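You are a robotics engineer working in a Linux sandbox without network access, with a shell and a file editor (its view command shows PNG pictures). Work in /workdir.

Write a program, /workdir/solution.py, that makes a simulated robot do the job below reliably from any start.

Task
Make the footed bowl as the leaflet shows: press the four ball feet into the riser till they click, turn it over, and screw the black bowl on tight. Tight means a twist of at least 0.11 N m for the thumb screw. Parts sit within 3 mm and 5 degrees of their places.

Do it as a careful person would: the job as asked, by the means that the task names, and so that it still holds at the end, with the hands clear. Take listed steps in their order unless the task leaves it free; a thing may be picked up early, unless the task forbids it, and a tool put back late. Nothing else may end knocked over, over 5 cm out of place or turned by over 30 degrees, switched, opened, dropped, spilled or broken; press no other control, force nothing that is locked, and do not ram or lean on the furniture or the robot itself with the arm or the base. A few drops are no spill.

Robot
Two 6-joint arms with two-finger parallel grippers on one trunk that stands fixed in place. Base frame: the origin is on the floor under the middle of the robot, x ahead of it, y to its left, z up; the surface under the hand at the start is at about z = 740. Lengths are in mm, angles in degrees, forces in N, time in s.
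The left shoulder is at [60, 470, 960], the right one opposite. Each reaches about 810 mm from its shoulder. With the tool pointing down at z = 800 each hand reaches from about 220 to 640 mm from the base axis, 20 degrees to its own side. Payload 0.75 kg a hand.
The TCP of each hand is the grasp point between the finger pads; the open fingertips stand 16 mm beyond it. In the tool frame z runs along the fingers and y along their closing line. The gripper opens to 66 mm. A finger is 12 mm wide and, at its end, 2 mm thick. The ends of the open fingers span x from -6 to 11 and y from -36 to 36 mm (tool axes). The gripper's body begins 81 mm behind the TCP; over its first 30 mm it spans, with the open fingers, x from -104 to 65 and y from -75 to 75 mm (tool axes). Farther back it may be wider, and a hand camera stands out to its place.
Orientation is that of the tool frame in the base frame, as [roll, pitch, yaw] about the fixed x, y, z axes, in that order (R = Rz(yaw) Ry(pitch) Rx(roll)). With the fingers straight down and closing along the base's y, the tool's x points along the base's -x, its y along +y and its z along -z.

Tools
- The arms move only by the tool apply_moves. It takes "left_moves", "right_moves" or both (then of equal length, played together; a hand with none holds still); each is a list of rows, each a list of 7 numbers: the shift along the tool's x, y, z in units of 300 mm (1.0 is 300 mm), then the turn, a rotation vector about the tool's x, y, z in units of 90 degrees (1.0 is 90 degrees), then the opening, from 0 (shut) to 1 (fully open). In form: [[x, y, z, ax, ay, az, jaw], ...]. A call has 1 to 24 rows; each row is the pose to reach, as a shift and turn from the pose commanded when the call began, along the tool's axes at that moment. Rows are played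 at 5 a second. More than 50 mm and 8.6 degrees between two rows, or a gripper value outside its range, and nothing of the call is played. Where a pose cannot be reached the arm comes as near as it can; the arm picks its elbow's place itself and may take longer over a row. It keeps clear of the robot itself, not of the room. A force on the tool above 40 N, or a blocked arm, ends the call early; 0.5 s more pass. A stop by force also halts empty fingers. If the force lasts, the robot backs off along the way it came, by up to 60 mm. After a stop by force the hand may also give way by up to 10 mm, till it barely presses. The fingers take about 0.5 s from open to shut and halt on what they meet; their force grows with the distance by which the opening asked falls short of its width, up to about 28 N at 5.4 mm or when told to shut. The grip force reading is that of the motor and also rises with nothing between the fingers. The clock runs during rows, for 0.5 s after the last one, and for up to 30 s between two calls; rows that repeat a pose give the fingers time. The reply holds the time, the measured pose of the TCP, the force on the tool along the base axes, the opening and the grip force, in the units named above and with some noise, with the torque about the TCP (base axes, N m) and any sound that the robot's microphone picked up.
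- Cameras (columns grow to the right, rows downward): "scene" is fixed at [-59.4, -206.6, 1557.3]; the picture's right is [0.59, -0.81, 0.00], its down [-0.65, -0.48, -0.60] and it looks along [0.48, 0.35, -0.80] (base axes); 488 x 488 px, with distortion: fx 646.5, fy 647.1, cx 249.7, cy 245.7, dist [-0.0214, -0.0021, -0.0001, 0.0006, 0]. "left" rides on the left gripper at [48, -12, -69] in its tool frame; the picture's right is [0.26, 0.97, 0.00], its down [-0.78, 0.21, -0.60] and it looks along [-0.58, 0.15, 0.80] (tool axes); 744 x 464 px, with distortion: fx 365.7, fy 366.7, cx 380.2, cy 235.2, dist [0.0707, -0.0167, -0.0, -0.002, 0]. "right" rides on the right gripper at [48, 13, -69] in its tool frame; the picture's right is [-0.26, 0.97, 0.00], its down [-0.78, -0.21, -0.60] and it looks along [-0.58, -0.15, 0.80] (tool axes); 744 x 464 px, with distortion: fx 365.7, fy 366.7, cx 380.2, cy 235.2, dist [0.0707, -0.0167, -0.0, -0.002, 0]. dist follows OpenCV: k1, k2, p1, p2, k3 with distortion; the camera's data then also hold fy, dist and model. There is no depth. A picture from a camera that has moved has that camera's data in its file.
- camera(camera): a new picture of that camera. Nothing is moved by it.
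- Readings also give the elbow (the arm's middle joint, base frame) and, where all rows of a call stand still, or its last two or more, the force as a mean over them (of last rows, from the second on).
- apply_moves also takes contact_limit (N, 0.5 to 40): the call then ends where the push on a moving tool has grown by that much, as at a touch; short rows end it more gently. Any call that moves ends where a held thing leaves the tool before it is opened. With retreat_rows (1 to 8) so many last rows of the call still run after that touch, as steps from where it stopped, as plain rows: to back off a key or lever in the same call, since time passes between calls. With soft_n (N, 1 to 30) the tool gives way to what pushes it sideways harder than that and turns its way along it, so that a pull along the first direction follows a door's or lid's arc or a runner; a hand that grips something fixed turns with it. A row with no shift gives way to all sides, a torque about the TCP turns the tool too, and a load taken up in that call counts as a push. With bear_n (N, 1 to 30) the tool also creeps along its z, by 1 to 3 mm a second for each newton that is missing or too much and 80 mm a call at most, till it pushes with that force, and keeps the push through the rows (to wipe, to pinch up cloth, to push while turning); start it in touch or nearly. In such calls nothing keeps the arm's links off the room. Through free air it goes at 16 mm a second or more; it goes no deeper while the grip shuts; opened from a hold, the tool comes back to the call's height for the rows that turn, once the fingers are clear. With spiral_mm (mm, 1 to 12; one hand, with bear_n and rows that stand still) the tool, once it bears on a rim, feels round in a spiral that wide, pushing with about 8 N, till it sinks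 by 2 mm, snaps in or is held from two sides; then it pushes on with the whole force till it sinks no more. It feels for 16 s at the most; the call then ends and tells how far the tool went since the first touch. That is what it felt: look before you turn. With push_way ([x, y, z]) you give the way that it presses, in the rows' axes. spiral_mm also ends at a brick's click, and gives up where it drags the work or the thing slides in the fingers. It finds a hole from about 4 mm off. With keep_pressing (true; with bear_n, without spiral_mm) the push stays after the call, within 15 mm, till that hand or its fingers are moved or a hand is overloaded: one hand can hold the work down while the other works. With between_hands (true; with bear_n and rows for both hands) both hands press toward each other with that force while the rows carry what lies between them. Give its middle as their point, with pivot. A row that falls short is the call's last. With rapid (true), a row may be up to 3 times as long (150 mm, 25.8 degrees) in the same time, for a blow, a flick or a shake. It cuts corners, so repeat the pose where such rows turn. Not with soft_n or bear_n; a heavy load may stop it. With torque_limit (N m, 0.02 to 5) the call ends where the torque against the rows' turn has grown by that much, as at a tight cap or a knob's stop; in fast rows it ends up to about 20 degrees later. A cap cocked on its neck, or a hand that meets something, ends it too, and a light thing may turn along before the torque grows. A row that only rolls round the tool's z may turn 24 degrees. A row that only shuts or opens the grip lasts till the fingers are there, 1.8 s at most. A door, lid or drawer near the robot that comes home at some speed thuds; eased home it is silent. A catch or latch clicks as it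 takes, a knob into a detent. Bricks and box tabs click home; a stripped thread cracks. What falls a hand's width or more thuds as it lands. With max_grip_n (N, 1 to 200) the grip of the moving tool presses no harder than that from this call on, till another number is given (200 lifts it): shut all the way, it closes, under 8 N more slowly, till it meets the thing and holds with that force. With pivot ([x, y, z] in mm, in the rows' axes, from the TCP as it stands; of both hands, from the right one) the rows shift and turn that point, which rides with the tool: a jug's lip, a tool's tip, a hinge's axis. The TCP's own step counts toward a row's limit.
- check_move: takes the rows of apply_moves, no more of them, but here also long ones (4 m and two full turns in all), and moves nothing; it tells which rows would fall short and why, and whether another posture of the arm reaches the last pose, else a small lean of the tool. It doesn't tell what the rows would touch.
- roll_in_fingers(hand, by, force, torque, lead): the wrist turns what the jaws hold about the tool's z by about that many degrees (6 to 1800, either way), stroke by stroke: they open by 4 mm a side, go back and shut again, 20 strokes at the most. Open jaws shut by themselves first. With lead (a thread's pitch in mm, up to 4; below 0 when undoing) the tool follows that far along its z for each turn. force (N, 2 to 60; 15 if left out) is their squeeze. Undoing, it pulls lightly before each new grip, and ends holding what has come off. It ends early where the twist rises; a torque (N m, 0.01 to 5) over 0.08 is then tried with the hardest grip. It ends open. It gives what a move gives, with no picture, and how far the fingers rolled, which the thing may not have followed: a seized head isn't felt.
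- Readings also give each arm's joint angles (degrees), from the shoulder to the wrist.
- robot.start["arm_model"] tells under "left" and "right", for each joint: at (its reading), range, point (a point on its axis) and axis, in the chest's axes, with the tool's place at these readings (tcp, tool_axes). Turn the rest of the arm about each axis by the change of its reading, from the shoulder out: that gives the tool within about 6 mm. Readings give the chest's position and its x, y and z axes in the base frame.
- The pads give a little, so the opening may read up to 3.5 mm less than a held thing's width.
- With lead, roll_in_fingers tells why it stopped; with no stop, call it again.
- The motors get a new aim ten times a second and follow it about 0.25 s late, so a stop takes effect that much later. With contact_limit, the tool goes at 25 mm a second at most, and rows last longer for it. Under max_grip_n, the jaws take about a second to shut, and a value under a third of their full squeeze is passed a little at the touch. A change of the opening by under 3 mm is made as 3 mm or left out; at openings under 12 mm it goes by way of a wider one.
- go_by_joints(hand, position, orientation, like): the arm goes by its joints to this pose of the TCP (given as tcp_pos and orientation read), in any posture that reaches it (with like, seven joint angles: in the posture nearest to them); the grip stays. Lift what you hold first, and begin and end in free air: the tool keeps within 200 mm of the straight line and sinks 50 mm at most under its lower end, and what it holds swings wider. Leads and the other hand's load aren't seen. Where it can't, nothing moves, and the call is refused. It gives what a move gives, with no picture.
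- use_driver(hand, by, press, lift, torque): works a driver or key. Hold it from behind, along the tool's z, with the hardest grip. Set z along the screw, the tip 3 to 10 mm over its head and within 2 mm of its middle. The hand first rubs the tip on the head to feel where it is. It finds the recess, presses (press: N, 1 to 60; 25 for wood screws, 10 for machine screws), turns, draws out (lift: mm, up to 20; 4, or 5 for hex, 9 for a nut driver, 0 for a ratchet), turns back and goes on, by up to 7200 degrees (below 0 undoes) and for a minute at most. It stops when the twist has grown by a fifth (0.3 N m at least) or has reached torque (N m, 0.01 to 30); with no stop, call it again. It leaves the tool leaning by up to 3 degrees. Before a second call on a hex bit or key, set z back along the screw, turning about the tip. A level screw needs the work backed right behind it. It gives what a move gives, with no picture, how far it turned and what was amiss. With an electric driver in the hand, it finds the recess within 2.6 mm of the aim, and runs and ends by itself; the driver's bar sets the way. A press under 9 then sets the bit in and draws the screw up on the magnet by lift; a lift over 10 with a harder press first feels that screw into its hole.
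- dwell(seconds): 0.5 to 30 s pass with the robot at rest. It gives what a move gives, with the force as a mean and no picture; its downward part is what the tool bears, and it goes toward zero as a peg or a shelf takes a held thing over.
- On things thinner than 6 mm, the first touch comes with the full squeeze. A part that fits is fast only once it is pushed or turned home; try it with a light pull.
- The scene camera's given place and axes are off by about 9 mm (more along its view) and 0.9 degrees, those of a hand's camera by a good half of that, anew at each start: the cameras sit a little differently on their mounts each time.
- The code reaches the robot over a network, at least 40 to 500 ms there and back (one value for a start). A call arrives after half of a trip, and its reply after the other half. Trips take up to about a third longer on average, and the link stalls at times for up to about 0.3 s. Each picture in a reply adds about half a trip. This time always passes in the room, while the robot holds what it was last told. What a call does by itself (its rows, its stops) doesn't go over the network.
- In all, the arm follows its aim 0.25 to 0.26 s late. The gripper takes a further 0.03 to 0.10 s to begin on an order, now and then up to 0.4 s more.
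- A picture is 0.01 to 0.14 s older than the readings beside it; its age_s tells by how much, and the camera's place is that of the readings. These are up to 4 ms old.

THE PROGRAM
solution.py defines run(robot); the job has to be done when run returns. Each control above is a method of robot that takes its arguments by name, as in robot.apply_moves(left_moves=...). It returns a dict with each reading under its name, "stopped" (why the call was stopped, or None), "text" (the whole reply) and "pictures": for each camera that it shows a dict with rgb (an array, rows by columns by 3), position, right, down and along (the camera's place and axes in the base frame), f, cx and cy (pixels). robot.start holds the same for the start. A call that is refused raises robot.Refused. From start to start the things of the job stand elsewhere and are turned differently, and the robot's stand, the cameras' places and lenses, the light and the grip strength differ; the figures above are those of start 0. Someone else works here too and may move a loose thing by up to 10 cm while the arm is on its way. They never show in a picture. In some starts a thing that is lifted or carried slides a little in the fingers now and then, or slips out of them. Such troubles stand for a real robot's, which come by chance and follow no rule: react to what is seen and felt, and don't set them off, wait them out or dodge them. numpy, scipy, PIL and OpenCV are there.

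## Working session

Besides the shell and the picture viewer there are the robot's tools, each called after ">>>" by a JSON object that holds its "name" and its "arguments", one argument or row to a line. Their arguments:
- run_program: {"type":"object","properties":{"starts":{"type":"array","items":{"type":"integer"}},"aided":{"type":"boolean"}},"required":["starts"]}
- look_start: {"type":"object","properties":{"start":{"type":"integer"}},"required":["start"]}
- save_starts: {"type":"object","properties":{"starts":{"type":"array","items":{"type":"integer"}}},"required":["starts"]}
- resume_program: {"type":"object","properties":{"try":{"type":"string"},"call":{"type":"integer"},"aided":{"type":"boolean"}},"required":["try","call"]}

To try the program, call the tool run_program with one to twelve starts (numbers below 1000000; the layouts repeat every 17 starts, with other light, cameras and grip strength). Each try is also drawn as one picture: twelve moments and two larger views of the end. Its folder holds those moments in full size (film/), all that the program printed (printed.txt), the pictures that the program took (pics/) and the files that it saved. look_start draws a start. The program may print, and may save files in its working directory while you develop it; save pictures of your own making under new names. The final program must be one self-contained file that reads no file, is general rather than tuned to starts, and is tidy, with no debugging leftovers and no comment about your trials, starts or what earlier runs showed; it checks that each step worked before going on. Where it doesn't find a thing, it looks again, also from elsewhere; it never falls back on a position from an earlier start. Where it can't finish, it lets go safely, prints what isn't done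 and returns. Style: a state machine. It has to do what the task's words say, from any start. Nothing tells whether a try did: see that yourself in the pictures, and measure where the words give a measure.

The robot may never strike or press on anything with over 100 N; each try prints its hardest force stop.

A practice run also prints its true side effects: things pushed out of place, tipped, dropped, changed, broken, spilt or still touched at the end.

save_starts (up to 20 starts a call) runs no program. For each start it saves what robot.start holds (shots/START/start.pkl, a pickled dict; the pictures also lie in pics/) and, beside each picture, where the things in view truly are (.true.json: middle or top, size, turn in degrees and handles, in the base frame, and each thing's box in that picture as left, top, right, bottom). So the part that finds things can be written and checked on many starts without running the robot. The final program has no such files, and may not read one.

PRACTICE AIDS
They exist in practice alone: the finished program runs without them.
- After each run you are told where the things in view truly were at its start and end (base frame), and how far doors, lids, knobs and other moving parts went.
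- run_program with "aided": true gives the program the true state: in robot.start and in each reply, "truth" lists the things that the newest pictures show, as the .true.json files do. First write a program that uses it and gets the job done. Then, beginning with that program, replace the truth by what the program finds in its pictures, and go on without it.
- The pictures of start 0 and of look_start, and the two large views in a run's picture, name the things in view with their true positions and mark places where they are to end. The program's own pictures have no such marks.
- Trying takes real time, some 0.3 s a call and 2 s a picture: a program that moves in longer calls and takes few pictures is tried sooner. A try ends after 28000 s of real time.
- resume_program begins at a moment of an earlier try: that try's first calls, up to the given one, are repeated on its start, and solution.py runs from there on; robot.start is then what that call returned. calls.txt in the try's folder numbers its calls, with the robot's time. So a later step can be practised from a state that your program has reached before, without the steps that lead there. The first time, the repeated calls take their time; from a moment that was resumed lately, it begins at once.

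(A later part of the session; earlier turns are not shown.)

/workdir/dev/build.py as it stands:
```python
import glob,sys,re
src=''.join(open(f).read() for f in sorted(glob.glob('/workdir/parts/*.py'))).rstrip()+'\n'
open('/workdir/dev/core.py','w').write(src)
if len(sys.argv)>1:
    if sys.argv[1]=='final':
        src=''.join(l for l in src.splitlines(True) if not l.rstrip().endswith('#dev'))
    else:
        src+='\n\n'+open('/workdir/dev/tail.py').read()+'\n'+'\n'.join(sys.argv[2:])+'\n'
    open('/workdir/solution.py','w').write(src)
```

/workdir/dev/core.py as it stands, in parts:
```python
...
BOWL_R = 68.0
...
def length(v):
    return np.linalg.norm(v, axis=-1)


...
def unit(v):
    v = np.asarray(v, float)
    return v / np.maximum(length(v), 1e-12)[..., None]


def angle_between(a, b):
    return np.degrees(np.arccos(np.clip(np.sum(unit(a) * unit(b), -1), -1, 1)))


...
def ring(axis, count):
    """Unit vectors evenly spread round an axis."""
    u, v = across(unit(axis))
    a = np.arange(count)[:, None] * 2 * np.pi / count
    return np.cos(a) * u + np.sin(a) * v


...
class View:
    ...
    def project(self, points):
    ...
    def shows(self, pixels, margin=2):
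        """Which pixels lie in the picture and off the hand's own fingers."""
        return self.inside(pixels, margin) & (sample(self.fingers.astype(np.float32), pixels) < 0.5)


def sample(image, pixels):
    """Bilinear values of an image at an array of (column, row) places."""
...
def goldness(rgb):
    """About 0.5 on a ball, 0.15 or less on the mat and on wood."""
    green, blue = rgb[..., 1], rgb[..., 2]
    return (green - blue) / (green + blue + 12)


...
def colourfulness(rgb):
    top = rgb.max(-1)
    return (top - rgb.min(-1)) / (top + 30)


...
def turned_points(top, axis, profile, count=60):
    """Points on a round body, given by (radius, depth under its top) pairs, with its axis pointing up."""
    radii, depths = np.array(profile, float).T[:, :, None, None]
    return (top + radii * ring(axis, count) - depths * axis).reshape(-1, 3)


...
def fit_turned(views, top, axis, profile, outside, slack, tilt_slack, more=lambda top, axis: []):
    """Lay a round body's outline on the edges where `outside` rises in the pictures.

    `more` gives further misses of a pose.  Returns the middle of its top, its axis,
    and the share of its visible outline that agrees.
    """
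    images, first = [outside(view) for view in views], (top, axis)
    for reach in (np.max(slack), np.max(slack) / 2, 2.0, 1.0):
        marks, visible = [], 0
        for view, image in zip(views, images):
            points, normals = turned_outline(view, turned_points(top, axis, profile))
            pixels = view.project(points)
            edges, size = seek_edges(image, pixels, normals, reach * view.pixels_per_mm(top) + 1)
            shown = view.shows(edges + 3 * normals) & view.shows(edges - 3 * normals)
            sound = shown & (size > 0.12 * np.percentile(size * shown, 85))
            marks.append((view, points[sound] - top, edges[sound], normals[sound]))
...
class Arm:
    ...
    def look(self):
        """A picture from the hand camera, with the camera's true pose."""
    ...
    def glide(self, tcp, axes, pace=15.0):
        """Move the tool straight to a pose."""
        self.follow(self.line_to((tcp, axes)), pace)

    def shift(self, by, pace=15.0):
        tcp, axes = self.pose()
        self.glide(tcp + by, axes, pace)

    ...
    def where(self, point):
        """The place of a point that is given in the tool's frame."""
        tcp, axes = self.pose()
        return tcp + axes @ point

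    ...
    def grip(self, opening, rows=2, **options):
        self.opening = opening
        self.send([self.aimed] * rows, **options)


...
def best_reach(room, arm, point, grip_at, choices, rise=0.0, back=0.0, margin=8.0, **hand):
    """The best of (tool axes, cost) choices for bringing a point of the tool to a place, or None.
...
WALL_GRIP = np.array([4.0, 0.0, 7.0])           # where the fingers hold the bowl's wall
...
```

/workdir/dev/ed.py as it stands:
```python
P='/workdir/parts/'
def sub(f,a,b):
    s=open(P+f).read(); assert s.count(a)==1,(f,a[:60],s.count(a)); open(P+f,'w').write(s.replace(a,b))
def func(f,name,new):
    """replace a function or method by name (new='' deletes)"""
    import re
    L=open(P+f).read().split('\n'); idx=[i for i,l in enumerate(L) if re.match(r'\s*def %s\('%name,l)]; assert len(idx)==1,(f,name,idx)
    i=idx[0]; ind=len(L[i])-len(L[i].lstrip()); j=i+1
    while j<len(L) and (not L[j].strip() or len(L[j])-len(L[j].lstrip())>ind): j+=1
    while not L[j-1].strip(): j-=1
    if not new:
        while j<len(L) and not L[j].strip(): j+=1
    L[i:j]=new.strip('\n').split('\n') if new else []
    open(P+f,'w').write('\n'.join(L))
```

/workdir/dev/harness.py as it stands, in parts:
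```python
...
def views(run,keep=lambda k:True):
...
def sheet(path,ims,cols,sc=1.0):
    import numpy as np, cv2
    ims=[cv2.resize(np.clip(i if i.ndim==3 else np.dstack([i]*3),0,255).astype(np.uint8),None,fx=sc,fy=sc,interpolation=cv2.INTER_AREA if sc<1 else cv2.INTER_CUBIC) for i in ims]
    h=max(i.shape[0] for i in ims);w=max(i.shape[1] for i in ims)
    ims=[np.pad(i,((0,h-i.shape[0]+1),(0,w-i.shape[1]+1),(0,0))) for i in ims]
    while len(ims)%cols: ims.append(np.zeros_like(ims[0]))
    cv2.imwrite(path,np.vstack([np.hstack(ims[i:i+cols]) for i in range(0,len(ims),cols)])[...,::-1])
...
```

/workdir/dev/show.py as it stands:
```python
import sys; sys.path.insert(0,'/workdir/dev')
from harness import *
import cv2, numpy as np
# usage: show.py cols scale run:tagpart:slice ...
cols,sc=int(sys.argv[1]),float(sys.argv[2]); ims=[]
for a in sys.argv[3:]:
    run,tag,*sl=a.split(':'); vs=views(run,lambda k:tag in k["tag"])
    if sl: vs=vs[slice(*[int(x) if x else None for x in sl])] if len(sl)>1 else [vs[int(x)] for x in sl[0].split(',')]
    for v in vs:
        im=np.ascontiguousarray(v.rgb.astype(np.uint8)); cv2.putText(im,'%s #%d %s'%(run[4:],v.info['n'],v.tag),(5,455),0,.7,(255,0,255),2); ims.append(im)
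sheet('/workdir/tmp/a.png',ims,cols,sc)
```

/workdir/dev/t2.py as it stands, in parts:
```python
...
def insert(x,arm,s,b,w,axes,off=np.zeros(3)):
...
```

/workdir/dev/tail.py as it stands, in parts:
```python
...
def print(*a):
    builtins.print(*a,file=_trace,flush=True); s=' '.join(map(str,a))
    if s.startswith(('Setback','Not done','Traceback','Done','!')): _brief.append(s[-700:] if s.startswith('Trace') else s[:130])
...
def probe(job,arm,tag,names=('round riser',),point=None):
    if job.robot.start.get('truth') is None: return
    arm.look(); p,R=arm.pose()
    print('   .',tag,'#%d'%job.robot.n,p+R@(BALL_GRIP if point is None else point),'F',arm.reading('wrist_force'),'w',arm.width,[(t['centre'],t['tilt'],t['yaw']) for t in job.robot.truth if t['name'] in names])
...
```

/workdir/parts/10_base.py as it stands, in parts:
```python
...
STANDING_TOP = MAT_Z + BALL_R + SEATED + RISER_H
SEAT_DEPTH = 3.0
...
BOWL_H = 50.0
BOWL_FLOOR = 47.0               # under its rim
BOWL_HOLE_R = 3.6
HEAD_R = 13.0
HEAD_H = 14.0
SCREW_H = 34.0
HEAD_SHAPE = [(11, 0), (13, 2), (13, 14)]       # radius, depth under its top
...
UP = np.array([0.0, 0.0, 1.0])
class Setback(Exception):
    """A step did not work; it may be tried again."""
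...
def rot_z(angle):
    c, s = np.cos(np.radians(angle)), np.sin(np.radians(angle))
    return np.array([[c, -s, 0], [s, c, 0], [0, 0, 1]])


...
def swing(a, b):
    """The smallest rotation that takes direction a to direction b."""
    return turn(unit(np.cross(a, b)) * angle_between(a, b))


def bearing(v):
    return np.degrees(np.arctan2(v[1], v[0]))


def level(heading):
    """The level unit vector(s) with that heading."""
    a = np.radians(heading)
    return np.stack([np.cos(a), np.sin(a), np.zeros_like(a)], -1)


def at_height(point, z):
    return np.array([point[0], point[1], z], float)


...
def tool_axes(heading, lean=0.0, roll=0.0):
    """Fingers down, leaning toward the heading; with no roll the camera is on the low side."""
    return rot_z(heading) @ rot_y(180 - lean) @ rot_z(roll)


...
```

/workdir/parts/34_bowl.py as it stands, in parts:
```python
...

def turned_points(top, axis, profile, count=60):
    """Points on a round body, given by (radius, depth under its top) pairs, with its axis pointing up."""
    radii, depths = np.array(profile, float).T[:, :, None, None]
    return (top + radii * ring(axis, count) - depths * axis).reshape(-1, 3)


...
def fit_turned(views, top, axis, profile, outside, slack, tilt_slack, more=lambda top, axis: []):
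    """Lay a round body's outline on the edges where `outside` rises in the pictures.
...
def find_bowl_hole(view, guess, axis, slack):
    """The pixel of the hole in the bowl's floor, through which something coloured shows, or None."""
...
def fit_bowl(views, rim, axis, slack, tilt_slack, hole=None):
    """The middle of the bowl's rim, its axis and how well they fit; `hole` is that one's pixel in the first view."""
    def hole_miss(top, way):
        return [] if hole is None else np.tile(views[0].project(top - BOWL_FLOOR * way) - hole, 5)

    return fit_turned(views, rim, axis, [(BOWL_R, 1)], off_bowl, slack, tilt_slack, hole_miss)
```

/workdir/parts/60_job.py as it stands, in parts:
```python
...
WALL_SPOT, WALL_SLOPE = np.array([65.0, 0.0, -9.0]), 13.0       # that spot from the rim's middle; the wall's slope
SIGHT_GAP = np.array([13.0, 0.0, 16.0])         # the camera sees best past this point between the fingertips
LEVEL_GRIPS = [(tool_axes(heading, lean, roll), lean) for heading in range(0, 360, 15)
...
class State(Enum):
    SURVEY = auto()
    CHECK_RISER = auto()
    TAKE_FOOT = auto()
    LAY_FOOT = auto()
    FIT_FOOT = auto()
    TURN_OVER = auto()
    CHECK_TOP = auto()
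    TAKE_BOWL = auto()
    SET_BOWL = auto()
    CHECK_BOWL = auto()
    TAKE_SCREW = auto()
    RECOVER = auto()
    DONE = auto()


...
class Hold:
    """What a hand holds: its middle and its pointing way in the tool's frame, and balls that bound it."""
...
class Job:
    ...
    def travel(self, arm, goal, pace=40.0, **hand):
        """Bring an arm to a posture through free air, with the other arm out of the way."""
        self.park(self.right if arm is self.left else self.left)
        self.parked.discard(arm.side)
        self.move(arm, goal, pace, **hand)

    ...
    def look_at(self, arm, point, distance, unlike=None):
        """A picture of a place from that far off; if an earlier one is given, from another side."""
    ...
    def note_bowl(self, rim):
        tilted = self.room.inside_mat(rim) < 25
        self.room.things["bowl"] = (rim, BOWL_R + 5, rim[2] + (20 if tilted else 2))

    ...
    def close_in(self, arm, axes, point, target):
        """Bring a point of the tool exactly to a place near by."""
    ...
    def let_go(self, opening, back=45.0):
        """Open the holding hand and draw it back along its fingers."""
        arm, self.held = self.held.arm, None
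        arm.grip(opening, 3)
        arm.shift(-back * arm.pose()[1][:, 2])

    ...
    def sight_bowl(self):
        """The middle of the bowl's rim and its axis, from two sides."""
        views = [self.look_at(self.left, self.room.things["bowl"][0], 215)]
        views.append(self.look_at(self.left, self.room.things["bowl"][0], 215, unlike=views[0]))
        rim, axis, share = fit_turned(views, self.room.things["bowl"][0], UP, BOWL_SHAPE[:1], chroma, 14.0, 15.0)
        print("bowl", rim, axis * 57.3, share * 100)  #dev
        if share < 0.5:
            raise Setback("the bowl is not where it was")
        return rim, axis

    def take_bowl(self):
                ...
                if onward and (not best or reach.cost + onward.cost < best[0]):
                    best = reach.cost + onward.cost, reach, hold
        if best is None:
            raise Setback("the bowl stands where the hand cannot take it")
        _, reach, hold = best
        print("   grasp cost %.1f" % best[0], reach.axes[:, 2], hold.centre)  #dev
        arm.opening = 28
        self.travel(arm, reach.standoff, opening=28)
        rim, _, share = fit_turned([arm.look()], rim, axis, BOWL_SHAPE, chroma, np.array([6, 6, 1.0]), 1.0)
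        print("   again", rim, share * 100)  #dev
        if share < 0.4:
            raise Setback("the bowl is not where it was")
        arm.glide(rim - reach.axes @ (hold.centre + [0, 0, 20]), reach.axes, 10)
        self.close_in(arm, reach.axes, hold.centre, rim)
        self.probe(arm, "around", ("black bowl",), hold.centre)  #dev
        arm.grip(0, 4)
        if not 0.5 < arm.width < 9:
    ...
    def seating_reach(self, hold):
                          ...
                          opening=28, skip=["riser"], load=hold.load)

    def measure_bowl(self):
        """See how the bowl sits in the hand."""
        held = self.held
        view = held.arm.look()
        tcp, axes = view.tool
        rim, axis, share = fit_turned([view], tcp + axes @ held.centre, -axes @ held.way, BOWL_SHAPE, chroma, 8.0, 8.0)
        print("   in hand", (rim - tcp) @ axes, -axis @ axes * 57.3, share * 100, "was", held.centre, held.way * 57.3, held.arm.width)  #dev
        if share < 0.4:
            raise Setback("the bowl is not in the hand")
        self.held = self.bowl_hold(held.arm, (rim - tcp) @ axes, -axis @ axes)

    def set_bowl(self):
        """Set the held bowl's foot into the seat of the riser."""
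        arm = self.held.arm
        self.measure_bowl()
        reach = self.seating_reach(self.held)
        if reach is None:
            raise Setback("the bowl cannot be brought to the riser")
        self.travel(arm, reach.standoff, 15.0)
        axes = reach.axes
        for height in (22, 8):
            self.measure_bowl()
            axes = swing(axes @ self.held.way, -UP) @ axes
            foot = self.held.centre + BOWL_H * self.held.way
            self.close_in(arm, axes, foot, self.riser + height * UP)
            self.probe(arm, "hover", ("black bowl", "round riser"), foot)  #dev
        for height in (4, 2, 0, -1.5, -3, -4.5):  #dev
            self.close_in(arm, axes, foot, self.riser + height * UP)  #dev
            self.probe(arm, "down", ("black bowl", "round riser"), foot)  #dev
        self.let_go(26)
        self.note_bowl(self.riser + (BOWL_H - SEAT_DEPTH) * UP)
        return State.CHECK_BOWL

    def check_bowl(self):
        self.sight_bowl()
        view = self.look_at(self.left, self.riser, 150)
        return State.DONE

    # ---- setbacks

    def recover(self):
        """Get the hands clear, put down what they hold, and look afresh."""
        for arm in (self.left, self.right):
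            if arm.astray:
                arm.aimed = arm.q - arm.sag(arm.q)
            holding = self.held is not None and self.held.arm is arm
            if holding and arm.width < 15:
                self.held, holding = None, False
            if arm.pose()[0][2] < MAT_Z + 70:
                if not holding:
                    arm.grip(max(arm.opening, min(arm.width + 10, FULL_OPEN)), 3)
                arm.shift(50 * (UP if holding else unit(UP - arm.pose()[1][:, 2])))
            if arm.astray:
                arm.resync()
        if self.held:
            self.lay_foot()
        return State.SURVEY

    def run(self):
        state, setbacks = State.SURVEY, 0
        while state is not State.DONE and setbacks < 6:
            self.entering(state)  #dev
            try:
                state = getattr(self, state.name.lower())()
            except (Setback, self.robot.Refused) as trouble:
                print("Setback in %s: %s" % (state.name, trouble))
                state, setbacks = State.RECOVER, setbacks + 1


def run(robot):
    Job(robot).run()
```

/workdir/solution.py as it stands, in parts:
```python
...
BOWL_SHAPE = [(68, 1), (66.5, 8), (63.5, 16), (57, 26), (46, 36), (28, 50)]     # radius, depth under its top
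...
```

View /workdir/tmp/a.png

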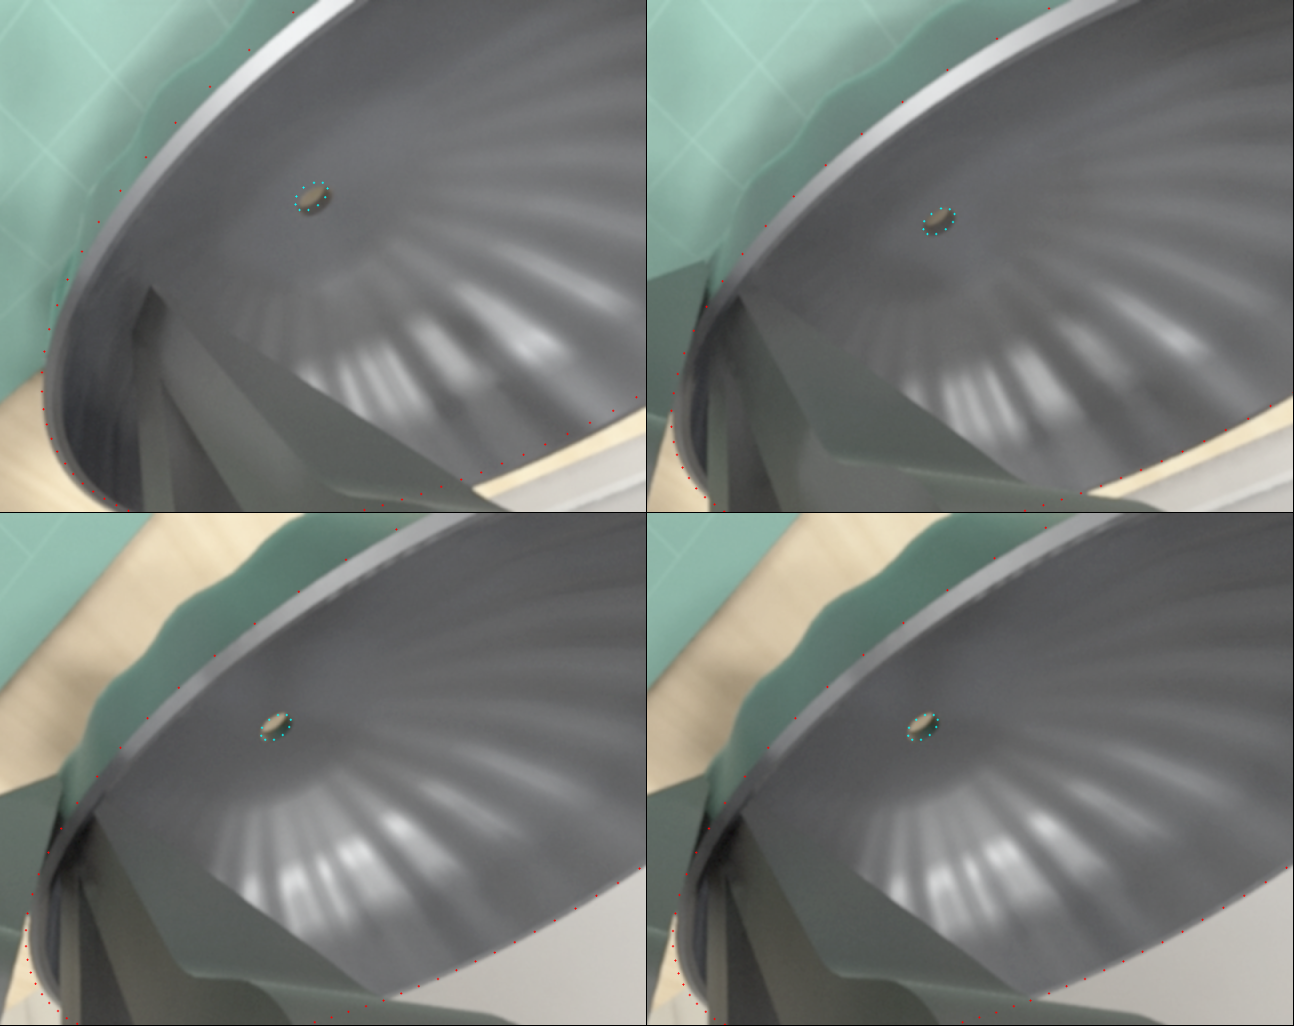

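```bash
cd /workdir; cat > tmp/e.py <<'E'
import sys; sys.path.insert(0,'/workdir/dev')
from ed import *
J='60_job.py'; B='34_bowl.py'
sub(J,'fit_turned(views, self.room.things["bowl"][0], UP, BOWL_SHAPE[:1], chroma, 14.0, 15.0)','fit_bowl(views, self.room.things["bowl"][0], UP, 14.0, 15.0)')
sub(J,'fit_turned([arm.look()], rim, axis, BOWL_SHAPE, chroma, np.array([6, 6, 1.0]), 1.0)','fit_bowl([arm.look()], rim, axis, 6.0, 1.0)')
sub(J,'''        rim, axis, share = fit_turned([view], tcp + axes @ held.centre, -axes @ held.way, BOWL_SHAPE, chroma, 8.0, 8.0)
''','''        rim, axis = tcp + axes @ held.centre, -axes @ held.way
        hole = find_bowl_hole(view, rim - BOWL_FLOOR * axis, axis, 16.0)
        rim, axis, share = fit_bowl([view], rim, axis, 8.0, 8.0, hole)
''')
sub(J,'share * 100, "was"','share * 100, hole, "was"')
E
python3 tmp/e.py;  python3 dev/build.py dev 'RESUME="018_start0/312_TAKE_BOWL"' 'STOP="RECOVER"'
```

```text
(no output)
```

>>> {"name": "resume_program", "arguments": {
  "try": "018_start0",
  "call": 312,
  "aided": true
}}

```text
start 0: the program ran to its end; ended at 584 s after 57 calls; force stops 0; side effects: none; picture: runs/021_start0/film.png
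truly, at the start (base frame, mm): round riser middle [387.0, 65.0, 758.0], turned -89.0 degrees; black bowl middle [400.0, 348.0, 771.0], turned -84.0 degrees; ball foot middle [506.0, 110.0, 760.0], turned -142.0 degrees; ball foot middle [493.0, 44.0, 759.0], turned 54.0 degrees; ball foot middle [304.0, 17.0, 760.0], turned 138.0 degrees; ball foot middle [277.0, 77.0, 760.0], turned 179.0 degrees; thumb screw middle [439.0, -125.0, 770.0], turned -89.0 degrees; bowl project board middle [477.0, 66.0, 752.0], turned -89.0 degrees; bowl leaflet middle [651.0, 68.0, 882.0], turned -89.0 degrees; teal t-shirt middle [428.0, -489.0, 772.0], its own corners (two of the hem, then the upper outer ends) [[403.0, -516.0, 741.0], [413.0, -457.0, 741.0], [398.0, -398.0, 741.0], [472.0, -533.0, 741.0]], the middle of its top edge [443.0, -465.0, 801.0], 19% lying open
truly, at the end (base frame, mm): round riser middle [347.0, 70.0, 781.0], turned -3.0 degrees; black bowl middle [343.0, 68.0, 814.0], turned -144.0 degrees; ball foot middle [318.0, 44.0, 766.0], turned 169.0 degrees; thumb screw middle [439.0, -125.0, 770.0], turned -89.0 degrees; bowl project board middle [477.0, 66.0, 752.0], turned -89.0 degrees; teal t-shirt middle [428.0, -489.0, 772.0], its own corners (two of the hem, then the upper outer ends) [[403.0, -516.0, 741.0], [413.0, -457.0, 741.0], [398.0, -398.0, 741.0], [472.0, -533.0, 741.0]], the middle of its top edge [443.0, -465.0, 801.0], 19% lying open; bowl leaflet middle [651.0, 68.0, 882.0], turned -89.0 degrees
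```

```bash
cd /workdir; cat runs/021_start0/trace.txt | cut -c1-220; python3 dev/show.py 3 0.75 021_start0::8,10,17,-3,-2,-1
```

```text
-- TAKE_BOWL #312 t0
bowl [406.9 381.8 793.9] [ 0.4 13.7 55.6] 100.0
   grasp cost 0.2 [ 0.  0. -1.] [ 5.  65.4 12.8]
   again [406.2 381.8 795.4] 100.0
   . around #323 [406.7 382.8 795.9] F [-0.3 -0.5 -1.8] w 28.1 [([400.0, 348.0, 771.0], 14, -84.0)]
   . gripped #325 [408.5 383.1 798.6] F [-0.9 -0.5 -0.2] w 2.7 [([408.0, 350.0, 771.0], 15, -91.0)]
   . lifted #327 [406.9 382.8 880.6] F [ 0.  -0.1 -2.7] w 2.6 [([407.0, 355.0, 851.0], 3, -91.0)]
-- SET_BOWL #327 t535
   in hand [-0.3 62.3 23.5] [  7.4 -11.4  55.7] 53.333333333333336 [508.9 144.5] was [ 5.  65.4 12.8] [  9.7 -12.9  55. ] 2.6
   in hand [-0.8 62.7 24.9] [  7.5 -11.5  55.6] 40.0 [508.4 144.2] was [-0.3 62.3 23.5] [  7.4 -11.4  55.7] 2.6
   . hover #335 [351.8  99.4 812.2] F [-1.4  4.3 -0.4] w 2.6 [([347.0, 70.0, 781.0], 180, -3.0), ([345.0, 69.0, 844.0], 6, -144.0)]
   in hand [-0.8 62.3 24.2] [  7.4 -11.5  55.6] 46.666666666666664 [507.9 144.7] was [-0.8 62.7 24.9] [  7.5 -11.5  55.6] 2.6
   . hover #340 [349.5  98.2 796.5] F [-1.6  2.3  0.1] w 2.6 [([347.0, 70.0, 781.0], 180, -3.0), ([342.0, 69.0, 826.0], 6, -144.0)]
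   . down #342 [349.   98.3 793.9] F [ 1.  -2.5 -2.1] w 2.6 [([347.0, 70.0, 781.0], 180, -3.0), ([342.0, 68.0, 825.0], 6, -144.0)]
   . down #346 [349.4  97.6 792.3] F [-1.3 -1.1 -2.7] w 2.6 [([347.0, 70.0, 781.0], 180, -3.0), ([343.0, 67.0, 823.0], 6, -144.0)]
   . down #350 [348.7  95.5 790.6] F [-1.9  3.8 -1. ] w 2.6 [([347.0, 70.0, 781.0], 180, -3.0), ([342.0, 65.0, 821.0], 6, -144.0)]
   . down #354 [350.   97.4 788.1] F [ 0.4 -2.  -2.6] w 2.6 [([347.0, 70.0, 781.0], 180, -3.0), ([343.0, 67.0, 819.0], 6, -144.0)]
   . down #356 [349.8  97.9 787.5] F [ 0.3 -2.  -2.3] w 2.6 [([347.0, 70.0, 781.0], 180, -3.0), ([343.0, 68.0, 818.0], 6, -144.0)]
   . down #360 [350.7  98.5 785.7] F [-0.8  0.1 -2.2] w 2.6 [([347.0, 70.0, 781.0], 180, -3.0), ([344.0, 68.0, 816.0], 6, -144.0)]
-- CHECK_BOWL #362 t573
bowl [348.6  96.7 838.2] [ 4.4  0.7 57.1] 91.52542372881356
```

View /workdir/tmp/a.png

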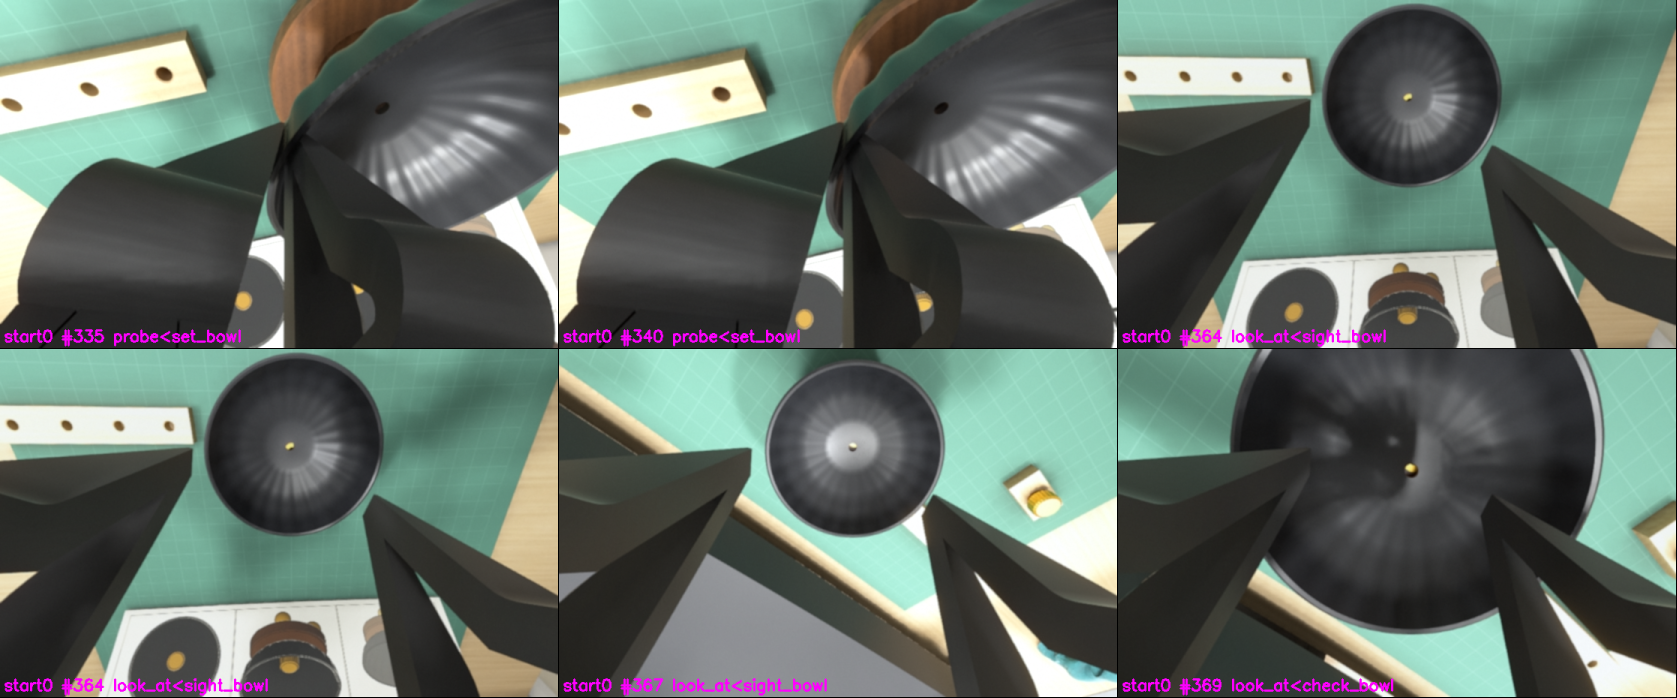

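```bash
cd /workdir; cat > tmp/e.py <<'E'
import sys; sys.path.insert(0,'/workdir/dev')
from ed import *
J='60_job.py'; B='34_bowl.py'
func(B,'fit_bowl','''
def fit_bowl(views, rim, axis, slack, tilt_slack, **options):
    """The middle of the bowl's rim, its axis, and how well they fit."""
    return fit_turned(views, rim, axis, [(BOWL_R, 1)], off_bowl, slack, tilt_slack, **options)


def fit_held_bowl(view, rim, axis, pinch):
    """The same for a bowl that may have turned about the spot where the fingers pinch its wall."""
    steps = np.arange(-14, 14.1, 2)
    turns = Rotation.from_rotvec(np.stack(np.meshgrid(steps, steps, steps), -1).reshape(-1, 3), degrees=True)
    rims, axes = pinch + turns.apply(rim - pinch), turns.apply(axis)
    hole = find_bowl_hole(view, rim - BOWL_FLOOR * axis, axis, 18.0)
    costs = np.degrees(turns.magnitude()) / 100
    if hole is not None:
        costs += np.maximum(length(view.project(rims - BOWL_FLOOR * axes) - hole) - 5, 0) / 15
    spokes = np.einsum("nij,kj->nki", turns.as_matrix(), ring(axis, 60))
    inner, outer = (view.project(rims[:, None] + (BOWL_R + by) * spokes + 0.5 * by * -axes[:, None]) for by in (-1.5, 1.5))
    grey = colourfulness(view.soft) < 0.14
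    image = np.where(grey, view.soft.max(2) / 400, 1.0)
    costs -= np.sum((sample(image, outer) - sample(image, inner)) * view.shows(inner) * view.shows(outer), 1) / 15
    depth, distance = (pinch - rim) @ axis, length(pinch - rim)

    def misses(top, way):
        held = [(pinch - top) @ way - depth, length(pinch - top) - distance]
        return held if hole is None else np.r_[held, np.tile(view.project(top - BOWL_FLOOR * way) - hole, 4)]

    return fit_bowl([view], rims[costs.argmin()], axes[costs.argmin()], 4.0, 4.0, more=misses)
''')
sub(B,"for reach in (np.max(slack), np.max(slack) / 2, 2.0, 1.0):","for reach in (slack, slack / 2, min(slack / 2, 2.0), 1.0):")
sub(J,'''        rim, axis = tcp + axes @ held.centre, -axes @ held.way
        hole = find_bowl_hole(view, rim - BOWL_FLOOR * axis, axis, 16.0)
        rim, axis, share = fit_bowl([view], rim, axis, 8.0, 8.0, hole)
''','''        rim, axis, share = fit_held_bowl(view, tcp + axes @ held.centre, -axes @ held.way, tcp + axes @ WALL_GRIP)
''')
sub(J,'share * 100, hole, "was"','share * 100, "was"')
E
python3 tmp/e.py; python3 dev/build.py; cat > tmp/q.py <<'E'
import sys; sys.path.insert(0,'/workdir/dev')
from harness import *
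import numpy as np, core, time
from core import *
np.set_printoptions(precision=1,suppress=True,linewidth=170)
vs=views('020_start0',lambda k:324<k['n']<328)+views('021_start0',lambda k:324<k['n']<361)
def draw(v,top,axis,im=None):
    im=np.ascontiguousarray(np.clip(255*(v.rgb/255)**0.6,0,255).astype(np.uint8)) if im is None else im
    im=cv2.resize(im,None,fx=2,fy=2,interpolation=cv2.INTER_CUBIC)
    for prof,c in (([(68,1)],(255,0,0)),([(3.6,47)],(0,255,255))):
        for p in v.project(turned_points(top,axis,prof,90 if prof[0][0]>9 else 10)): cv2.circle(im,(int(p[0]*2+1),int(p[1]*2+1)),2,c,-1)
    return im[:640,680:]
ims=[]
for v in vs:
    tcp,ax=v.tool; t,a=tcp+ax@[5,65.4,12.8],-ax@unit([9.7,-12.9,55]); t0=time.time()
    t,a,s=fit_held_bowl(v,t,a,tcp+ax@WALL_GRIP); print(v.info['n'],(t-tcp)@ax,-a@ax*57.3,'%.2f %.1f'%(s,angle_between(a,UP)),t-25*a-[x['centre'] for x in v.truth if 'black' in x['name']][0],[x['tilt'] for x in v.truth if 'black' in x['name']],'%.1f'%(time.time()-t0))
    ims+=[draw(v,t,a)]
sheet('tmp/a.png',ims[1:12:2],3,.6)
E
python3 tmp/q.py
```

```text
325 [ 2.7 62.9 13.8] [ 11.8 -13.8  54.3] 0.60 15.3 [ 6.2 27.6  2. ] [15] 0.2
327 [ 2.6 62.4 17.1] [ 11.9 -17.   53.4] 0.73 4.8 [ 6.8 27.2  1.6] [5] 0.2
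325 [-1.1 63.1 15.1] [ 11.1 -13.5  54.6] 0.53 14.7 [ 6.  28.1  1.3] [15] 0.2
327 [-0.8 62.3 16.7] [ 11.  -15.9  53.9] 0.67 3.4 [ 6.7 27.3  1.1] [3] 0.2
328 [-0.8 62.3 16.7] [ 11.  -15.9  53.9] 0.67 3.4 [ 6.7 27.2  1.2] [3] 0.2
331 [-0.9 62.3 16.9] [ 11.2 -16.2  53.8] 0.60 6.5 [ 2.6 28.   1. ] [6] 0.2
335 [-0.9 62.4 16.9] [ 11.  -16.2  53.8] 0.67 6.0 [ 2.8 27.7  1.2] [6] 0.2
336 [-0.8 62.5 16.9] [ 11.1 -16.2  53.8] 0.67 6.1 [ 2.7 27.9  1.2] [6] 0.2
340 [-0.8 62.6 17.1] [ 10.9 -16.2  53.9] 0.67 6.0 [ 3.5 27.5  2. ] [6] 0.2
342 [-0.7 62.6 17. ] [ 11.1 -16.3  53.8] 0.67 6.2 [ 3.  28.   1.2] [6] 0.2
346 [-0.8 62.6 17.1] [ 10.9 -16.3  53.8] 0.67 6.1 [ 2.8 28.4  1.7] [6] 0.2
350 [-0.8 62.6 17.1] [ 11.1 -16.2  53.8] 0.60 6.1 [ 2.9 28.3  1.9] [6] 0.2
354 [-0.8 62.3 16.8] [ 11.1 -16.3  53.8] 0.60 6.4 [ 3.3 28.1  1.4] [6] 0.2
356 [-0.9 62.4 17. ] [ 11.  -16.3  53.8] 0.67 6.2 [ 3.1 27.7  1.9] [6] 0.2
360 [-0.8 62.7 17.3] [ 10.9 -16.2  53.9] 0.67 6.0 [ 3.  28.5  1.8] [6] 0.2
```

View /workdir/tmp/a.png

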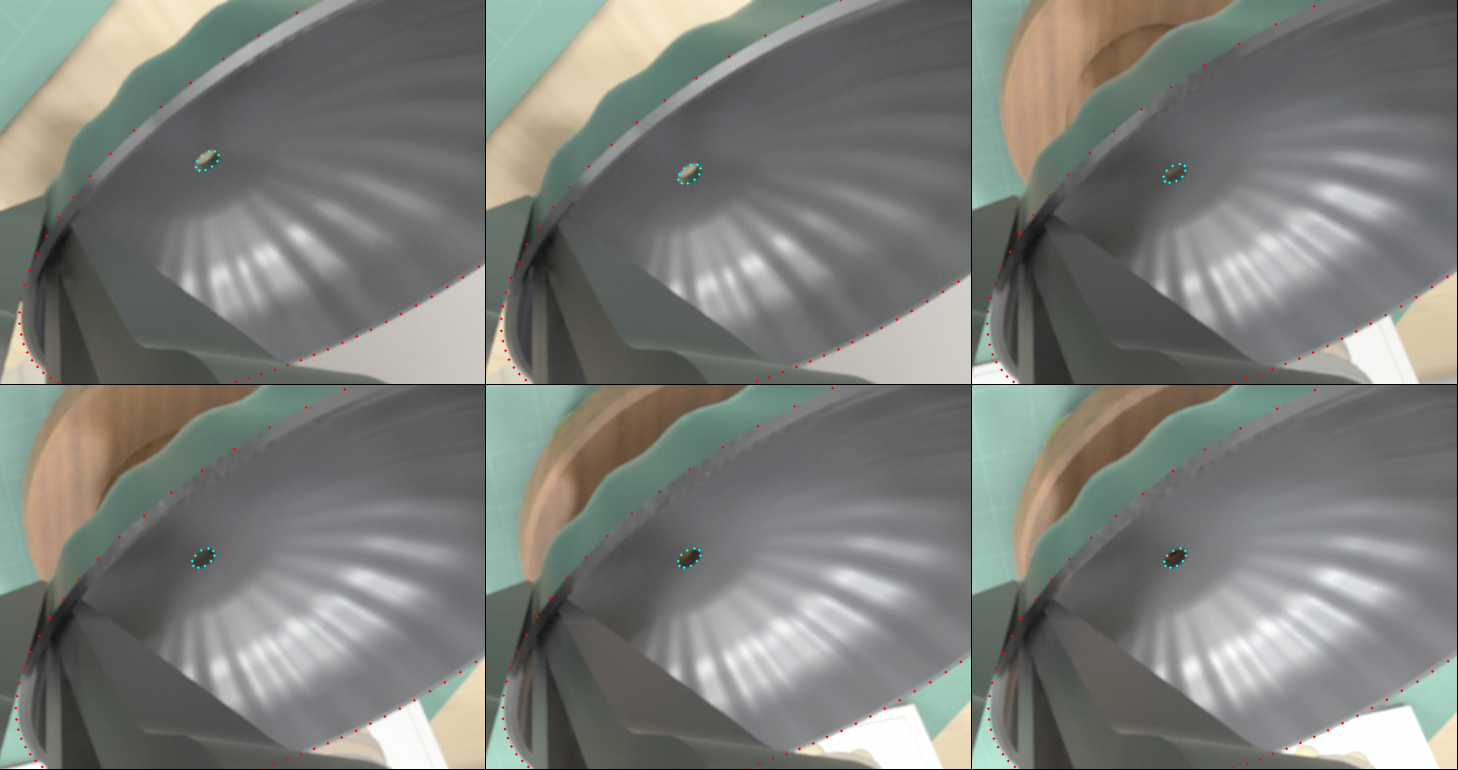

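```bash
cd /workdir; cat > tmp/e.py <<'E'
import sys; sys.path.insert(0,'/workdir/dev')
from ed import *
J='60_job.py'; B='34_bowl.py'
sub(B,"[(BOWL_R, 1)], off_bowl","[(BOWL_R, 0)], off_bowl")
sub(B,"def turned_points(top, axis, profile, count=60):","def turned_points(top, axis, profile, count=96):")
sub('10_base.py',"BOWL_FLOOR = 47.0 ","BOWL_FLOOR = 46.0 ")
sub('10_base.py',"BOWL_HOLE_R = 3.6\n","BOWL_HOLE_R = 3.6\nBOWL_ON_RISER = STANDING_TOP - SEAT_DEPTH + BOWL_H\n")
sub(J,"    TAKE_SCREW = auto()\n","    TAKE_SCREW = auto()\n    SET_SCREW = auto()\n    TIGHTEN = auto()\n")
sub(J,"SIGHT_GAP =","HEAD_GRIP = np.array([3.0, 0.0, 7.0])           # where the middle of the screw's head sits\nSIGHT_GAP =")
func(J,'set_bowl','''
    def set_bowl(self):
        """Dip one edge of the held bowl's foot into the riser's seat, and draw it along to the seat's wall."""
        arm = self.held.arm
        self.measure_bowl()
        reach = self.seating_reach(self.held)
        if reach is None:
            raise Setback("the bowl cannot be brought to the riser")
        self.travel(arm, reach.standoff, 15.0)
        axes = reach.axes
        draw = level(bearing(axes @ (WALL_GRIP - self.held.centre)))
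        for height in (22, 8):
            self.measure_bowl()
            axes = swing(axes @ self.held.way, -UP - 0.08 * draw) @ axes
            foot = self.held.centre + BOWL_H * self.held.way
            self.close_in(arm, axes, foot, self.riser + height * UP - 3.5 * draw)
            self.probe(arm, "hover", ("black bowl", "round riser"), foot)  #dev
        for height, along in ((-1.5, -3.5), (-2.5, 0), (-2.5, 4)):
            arm.glide(self.riser + height * UP + along * draw - axes @ foot, axes, 3)
            self.probe(arm, "down", ("black bowl", "round riser"), foot)  #dev
        self.let_go(26)
        self.note_bowl(at_height(self.riser, BOWL_ON_RISER))
        return State.CHECK_BOWL
''')
func(J,'check_bowl','''
    def check_bowl(self):
        """See that the bowl sits level in the seat."""
        rim, axis = self.sight_bowl()
        self.note_bowl(rim)
        self.riser = at_height(rim, STANDING_TOP)
        view = self.look_at(self.left, self.riser, 150)
        return State.TAKE_SCREW

    # ---- the screw

    def screw_reach(self, arm, hold):
        choices = [(rot_z(heading) @ swing(hold.way, -UP), 0) for heading in range(0, 360, 15)]
        head = self.riser + (BOWL_H - SEAT_DEPTH - BOWL_FLOOR + SCREW_H - HEAD_H / 2) * UP
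        return best_reach(self.room, arm, head, hold.centre, choices, rise=60, margin=20, opening=36,
                          skip=["riser", "bowl"])

    def take_screw(self):
        """Draw the thumb screw out of its holder by its head."""
        top, best = self.room.things["screw"][0], None
        for arm in (self.left, self.right):
            for lean in (24, 32):
                hold = Hold(arm, "screw", HEAD_GRIP, -UP @ tool_axes(0, lean), None)
                choices = [(tool_axes(heading, lean), lean / 16) for heading in range(0, 360, 15)]
                reach = best_reach(self.room, arm, top - HEAD_H / 2 * UP, HEAD_GRIP, choices, rise=35, back=20,
                                   opening=44, skip=["screw"])
                onward = reach and self.screw_reach(arm, hold)
                if onward and (not best or reach.cost + onward.cost < best[0]):
                    best = reach.cost + onward.cost, arm, reach, hold
        if best is None:
            raise Setback("the screw stands where no hand can take it")
        _, arm, reach, hold = best
        print("screw", arm.side, "cost %.1f" % best[0], hold.way)  #dev
        arm.opening = 44
        self.travel(arm, reach.standoff, opening=44)
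        for height, slack in ((16, 10.0), (0, 4.0)):
            top, _, share = fit_head(arm.look(), top, UP, np.array([slack, slack, 0.3]), 0.1)
            print("   head", top, share * 100)  #dev
            if share < 0.35:
                raise Setback("the screw is not where it was")
            self.close_in(arm, reach.axes, HEAD_GRIP, top + (height - HEAD_H / 2) * UP)
        self.probe(arm, "around", ("thumb screw",), HEAD_GRIP)  #dev
        arm.grip(0, 3)
        self.probe(arm, "gripped", ("thumb screw",), HEAD_GRIP)  #dev
        if not 21 < arm.width < 27.5:
            raise Setback("the fingers missed the screw")
        hold.load = np.array([[*HEAD_GRIP, HEAD_R], [*(HEAD_GRIP + 22 * hold.way), 5]])
        self.held = hold
        del self.room.things["screw"]
        arm.shift(16 * UP, 4)
        arm.shift(35 * UP)
        self.probe(arm, "lifted", ("thumb screw",), HEAD_GRIP)  #dev
        return State.SET_SCREW

    def set_screw(self):
        held = self.held
        arm = held.arm
        reach = self.screw_reach(arm, held)
        self.travel(arm, reach.standoff, 25.0)
        self.probe(arm, "standoff", ("thumb screw",), HEAD_GRIP)  #dev
        tip = held.centre + (SCREW_H - HEAD_H / 2) * held.way
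        mouth = at_height(self.riser, BOWL_ON_RISER - BOWL_FLOOR)
        for height in (25, 10, 4):
            self.close_in(arm, reach.axes, tip, mouth + height * UP)
            self.probe(arm, "hover", ("thumb screw", "black bowl"), tip)  #dev
        return State.DONE
''')
open(P+B,'a').write('''

def fit_head(view, top, axis, slack, tilt_slack, **options):
    """The middle of the top of the screw's head, its axis, and how well they fit."""
    return fit_turned([view], top, axis, HEAD_SHAPE, lambda v: -goldness(v.soft), slack, tilt_slack, **options)
''')
sub(B,"    for reach in (slack, slack / 2, min(slack / 2, 2.0), 1.0):","    widest = np.max(slack)\n    for reach in (widest, widest / 2, min(widest / 2, 2.0), 1.0):")
E
python3 tmp/e.py; ls runs/021_start0; python3 dev/build.py dev 'RESUME="021_start0/327_SET_BOWL"' 'STOP="RECOVER"'
```

```text
312_TAKE_BOWL.state
327_SET_BOWL.state
362_CHECK_BOWL.state
calls.txt
film
film.png
log.pkl
pics
printed.txt
solution.py
trace.txt
```

>>> {"name": "resume_program", "arguments": {
  "try": "021_start0",
  "call": 327,
  "aided": true
}}

```text
start 0: the program ran to its end; ended at 615 s after 59 calls; force stops 0; side effects: thumb screw is still touched; picture: runs/022_start0/film.png
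truly, at the start (base frame, mm): round riser middle [387.0, 65.0, 758.0], turned -89.0 degrees; black bowl middle [400.0, 348.0, 771.0], turned -84.0 degrees; ball foot middle [506.0, 110.0, 760.0], turned -142.0 degrees; ball foot middle [493.0, 44.0, 759.0], turned 54.0 degrees; ball foot middle [304.0, 17.0, 760.0], turned 138.0 degrees; ball foot middle [277.0, 77.0, 760.0], turned 179.0 degrees; thumb screw middle [439.0, -125.0, 770.0], turned -89.0 degrees; bowl project board middle [477.0, 66.0, 752.0], turned -89.0 degrees; bowl leaflet middle [651.0, 68.0, 882.0], turned -89.0 degrees; teal t-shirt middle [428.0, -489.0, 772.0], its own corners (two of the hem, then the upper outer ends) [[403.0, -516.0, 741.0], [413.0, -457.0, 741.0], [398.0, -398.0, 741.0], [472.0, -533.0, 741.0]], the middle of its top edge [443.0, -465.0, 801.0], 19% lying open
truly, at the end (base frame, mm): round riser middle [347.0, 69.0, 781.0], turned -3.0 degrees; black bowl middle [345.0, 68.0, 812.0], turned -140.0 degrees; ball foot middle [318.0, 44.0, 766.0], turned 169.0 degrees; thumb screw middle [347.0, 68.0, 814.0], turned -59.0 degrees; bowl project board middle [477.0, 66.0, 752.0], turned -89.0 degrees; bowl leaflet middle [651.0, 68.0, 882.0], turned -89.0 degrees
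```

```bash
cd /workdir; cat runs/022_start0/trace.txt | cut -c1-200; python3 dev/show.py 3 0.7 022_start0::10:22
```

```text
-- SET_BOWL #327 t0
   in hand [-0.4 61.9 17.2] [ 11.  -16.1  53.9] 100.0 was [ 5.  65.4 12.8] [  9.7 -12.9  55. ] 2.6
   in hand [-0.2 62.4 17.7] [ 10.8 -16.4  53.8] 81.25 was [-0.4 61.9 17.2] [ 11.  -16.1  53.9] 2.6
   . hover #335 [350.8 104.8 809.3] F [ 1.9 -6.  -2. ] w 2.6 [([347.0, 70.0, 781.0], 180, -3.0), ([347.0, 75.0, 833.0], 5, -141.0)]
   in hand [-0.8 62.4 17.9] [ 10.  -16.4  54. ] 87.5 was [-0.2 62.4 17.7] [ 10.8 -16.4  53.8] 2.6
   . hover #340 [351.9 100.1 798.2] F [-1.3  4.1  1.1] w 2.6 [([347.0, 70.0, 781.0], 180, -3.0), ([347.0, 70.0, 822.0], 5, -141.0)]
   . down #342 [350.8  99.8 788.9] F [ 0.5 -2.   5.1] w 2.7 [([347.0, 70.0, 781.0], 180, -3.0), ([346.0, 70.0, 815.0], 7, -141.0)]
   . down #344 [350.9  97.9 788.9] F [-0.9  5.6  2.6] w 2.7 [([347.0, 70.0, 781.0], 180, -3.0), ([346.0, 68.0, 815.0], 7, -141.0)]
   . down #346 [349.7  95.8 789. ] F [0.4 2.  2.3] w 2.7 [([347.0, 69.0, 781.0], 180, -3.0), ([345.0, 66.0, 815.0], 7, -141.0)]
-- CHECK_BOWL #348 t560
bowl [349.2  96.1 835.5] [ 1.  -1.1 57.3] 89.36170212765957
-- TAKE_SCREW #355 t572
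screw right cost 3.4 [0.4 0.  0.9]
   head [441.1 -97.4 785.4] 90.81632653061224
   head [440.8 -97.5 786.3] 80.0
   . around #367 [439.7 -97.2 778.9] F [-2.3 -2.2  0.3] w 44.0 [([439.0, -125.0, 770.0], 180, -89.0)]
   . gripped #369 [440.4 -96.2 778.7] F [-1.3 -2.8  2.3] w 24.0 [([439.0, -124.0, 770.0], 180, -89.0)]
   . lifted #372 [437.9 -96.  823.3] F [ 0.1  0.2 -2.3] w 24.0 [([436.0, -124.0, 815.0], 179, -89.0)]
-- SET_SCREW #372 t598
   . standoff #374 [345.3  96.5 875.5] F [-3.  -4.8 -1. ] w 24.0 [([342.0, 67.0, 866.0], 180, -59.0)]
   . hover #378 [350.3  96.3 816.8] F [-2.8 -4.5  0.3] w 24.0 [([345.0, 68.0, 812.0], 0, -140.0), ([347.0, 67.0, 835.0], 180, -60.0)]
   . hover #382 [348.7  95.4 798.8] F [-1.6 -2.5  1.2] w 24.0 [([345.0, 68.0, 812.0], 0, -140.0), ([345.0, 66.0, 817.0], 180, -59.0)]
   . hover #386 [350.1  97.1 796. ] F [ 0.4  2.  -2. ] w 24.0 [([345.0, 68.0, 812.0], 0, -140.0), ([347.0, 68.0, 814.0], 180, -59.0)]
```

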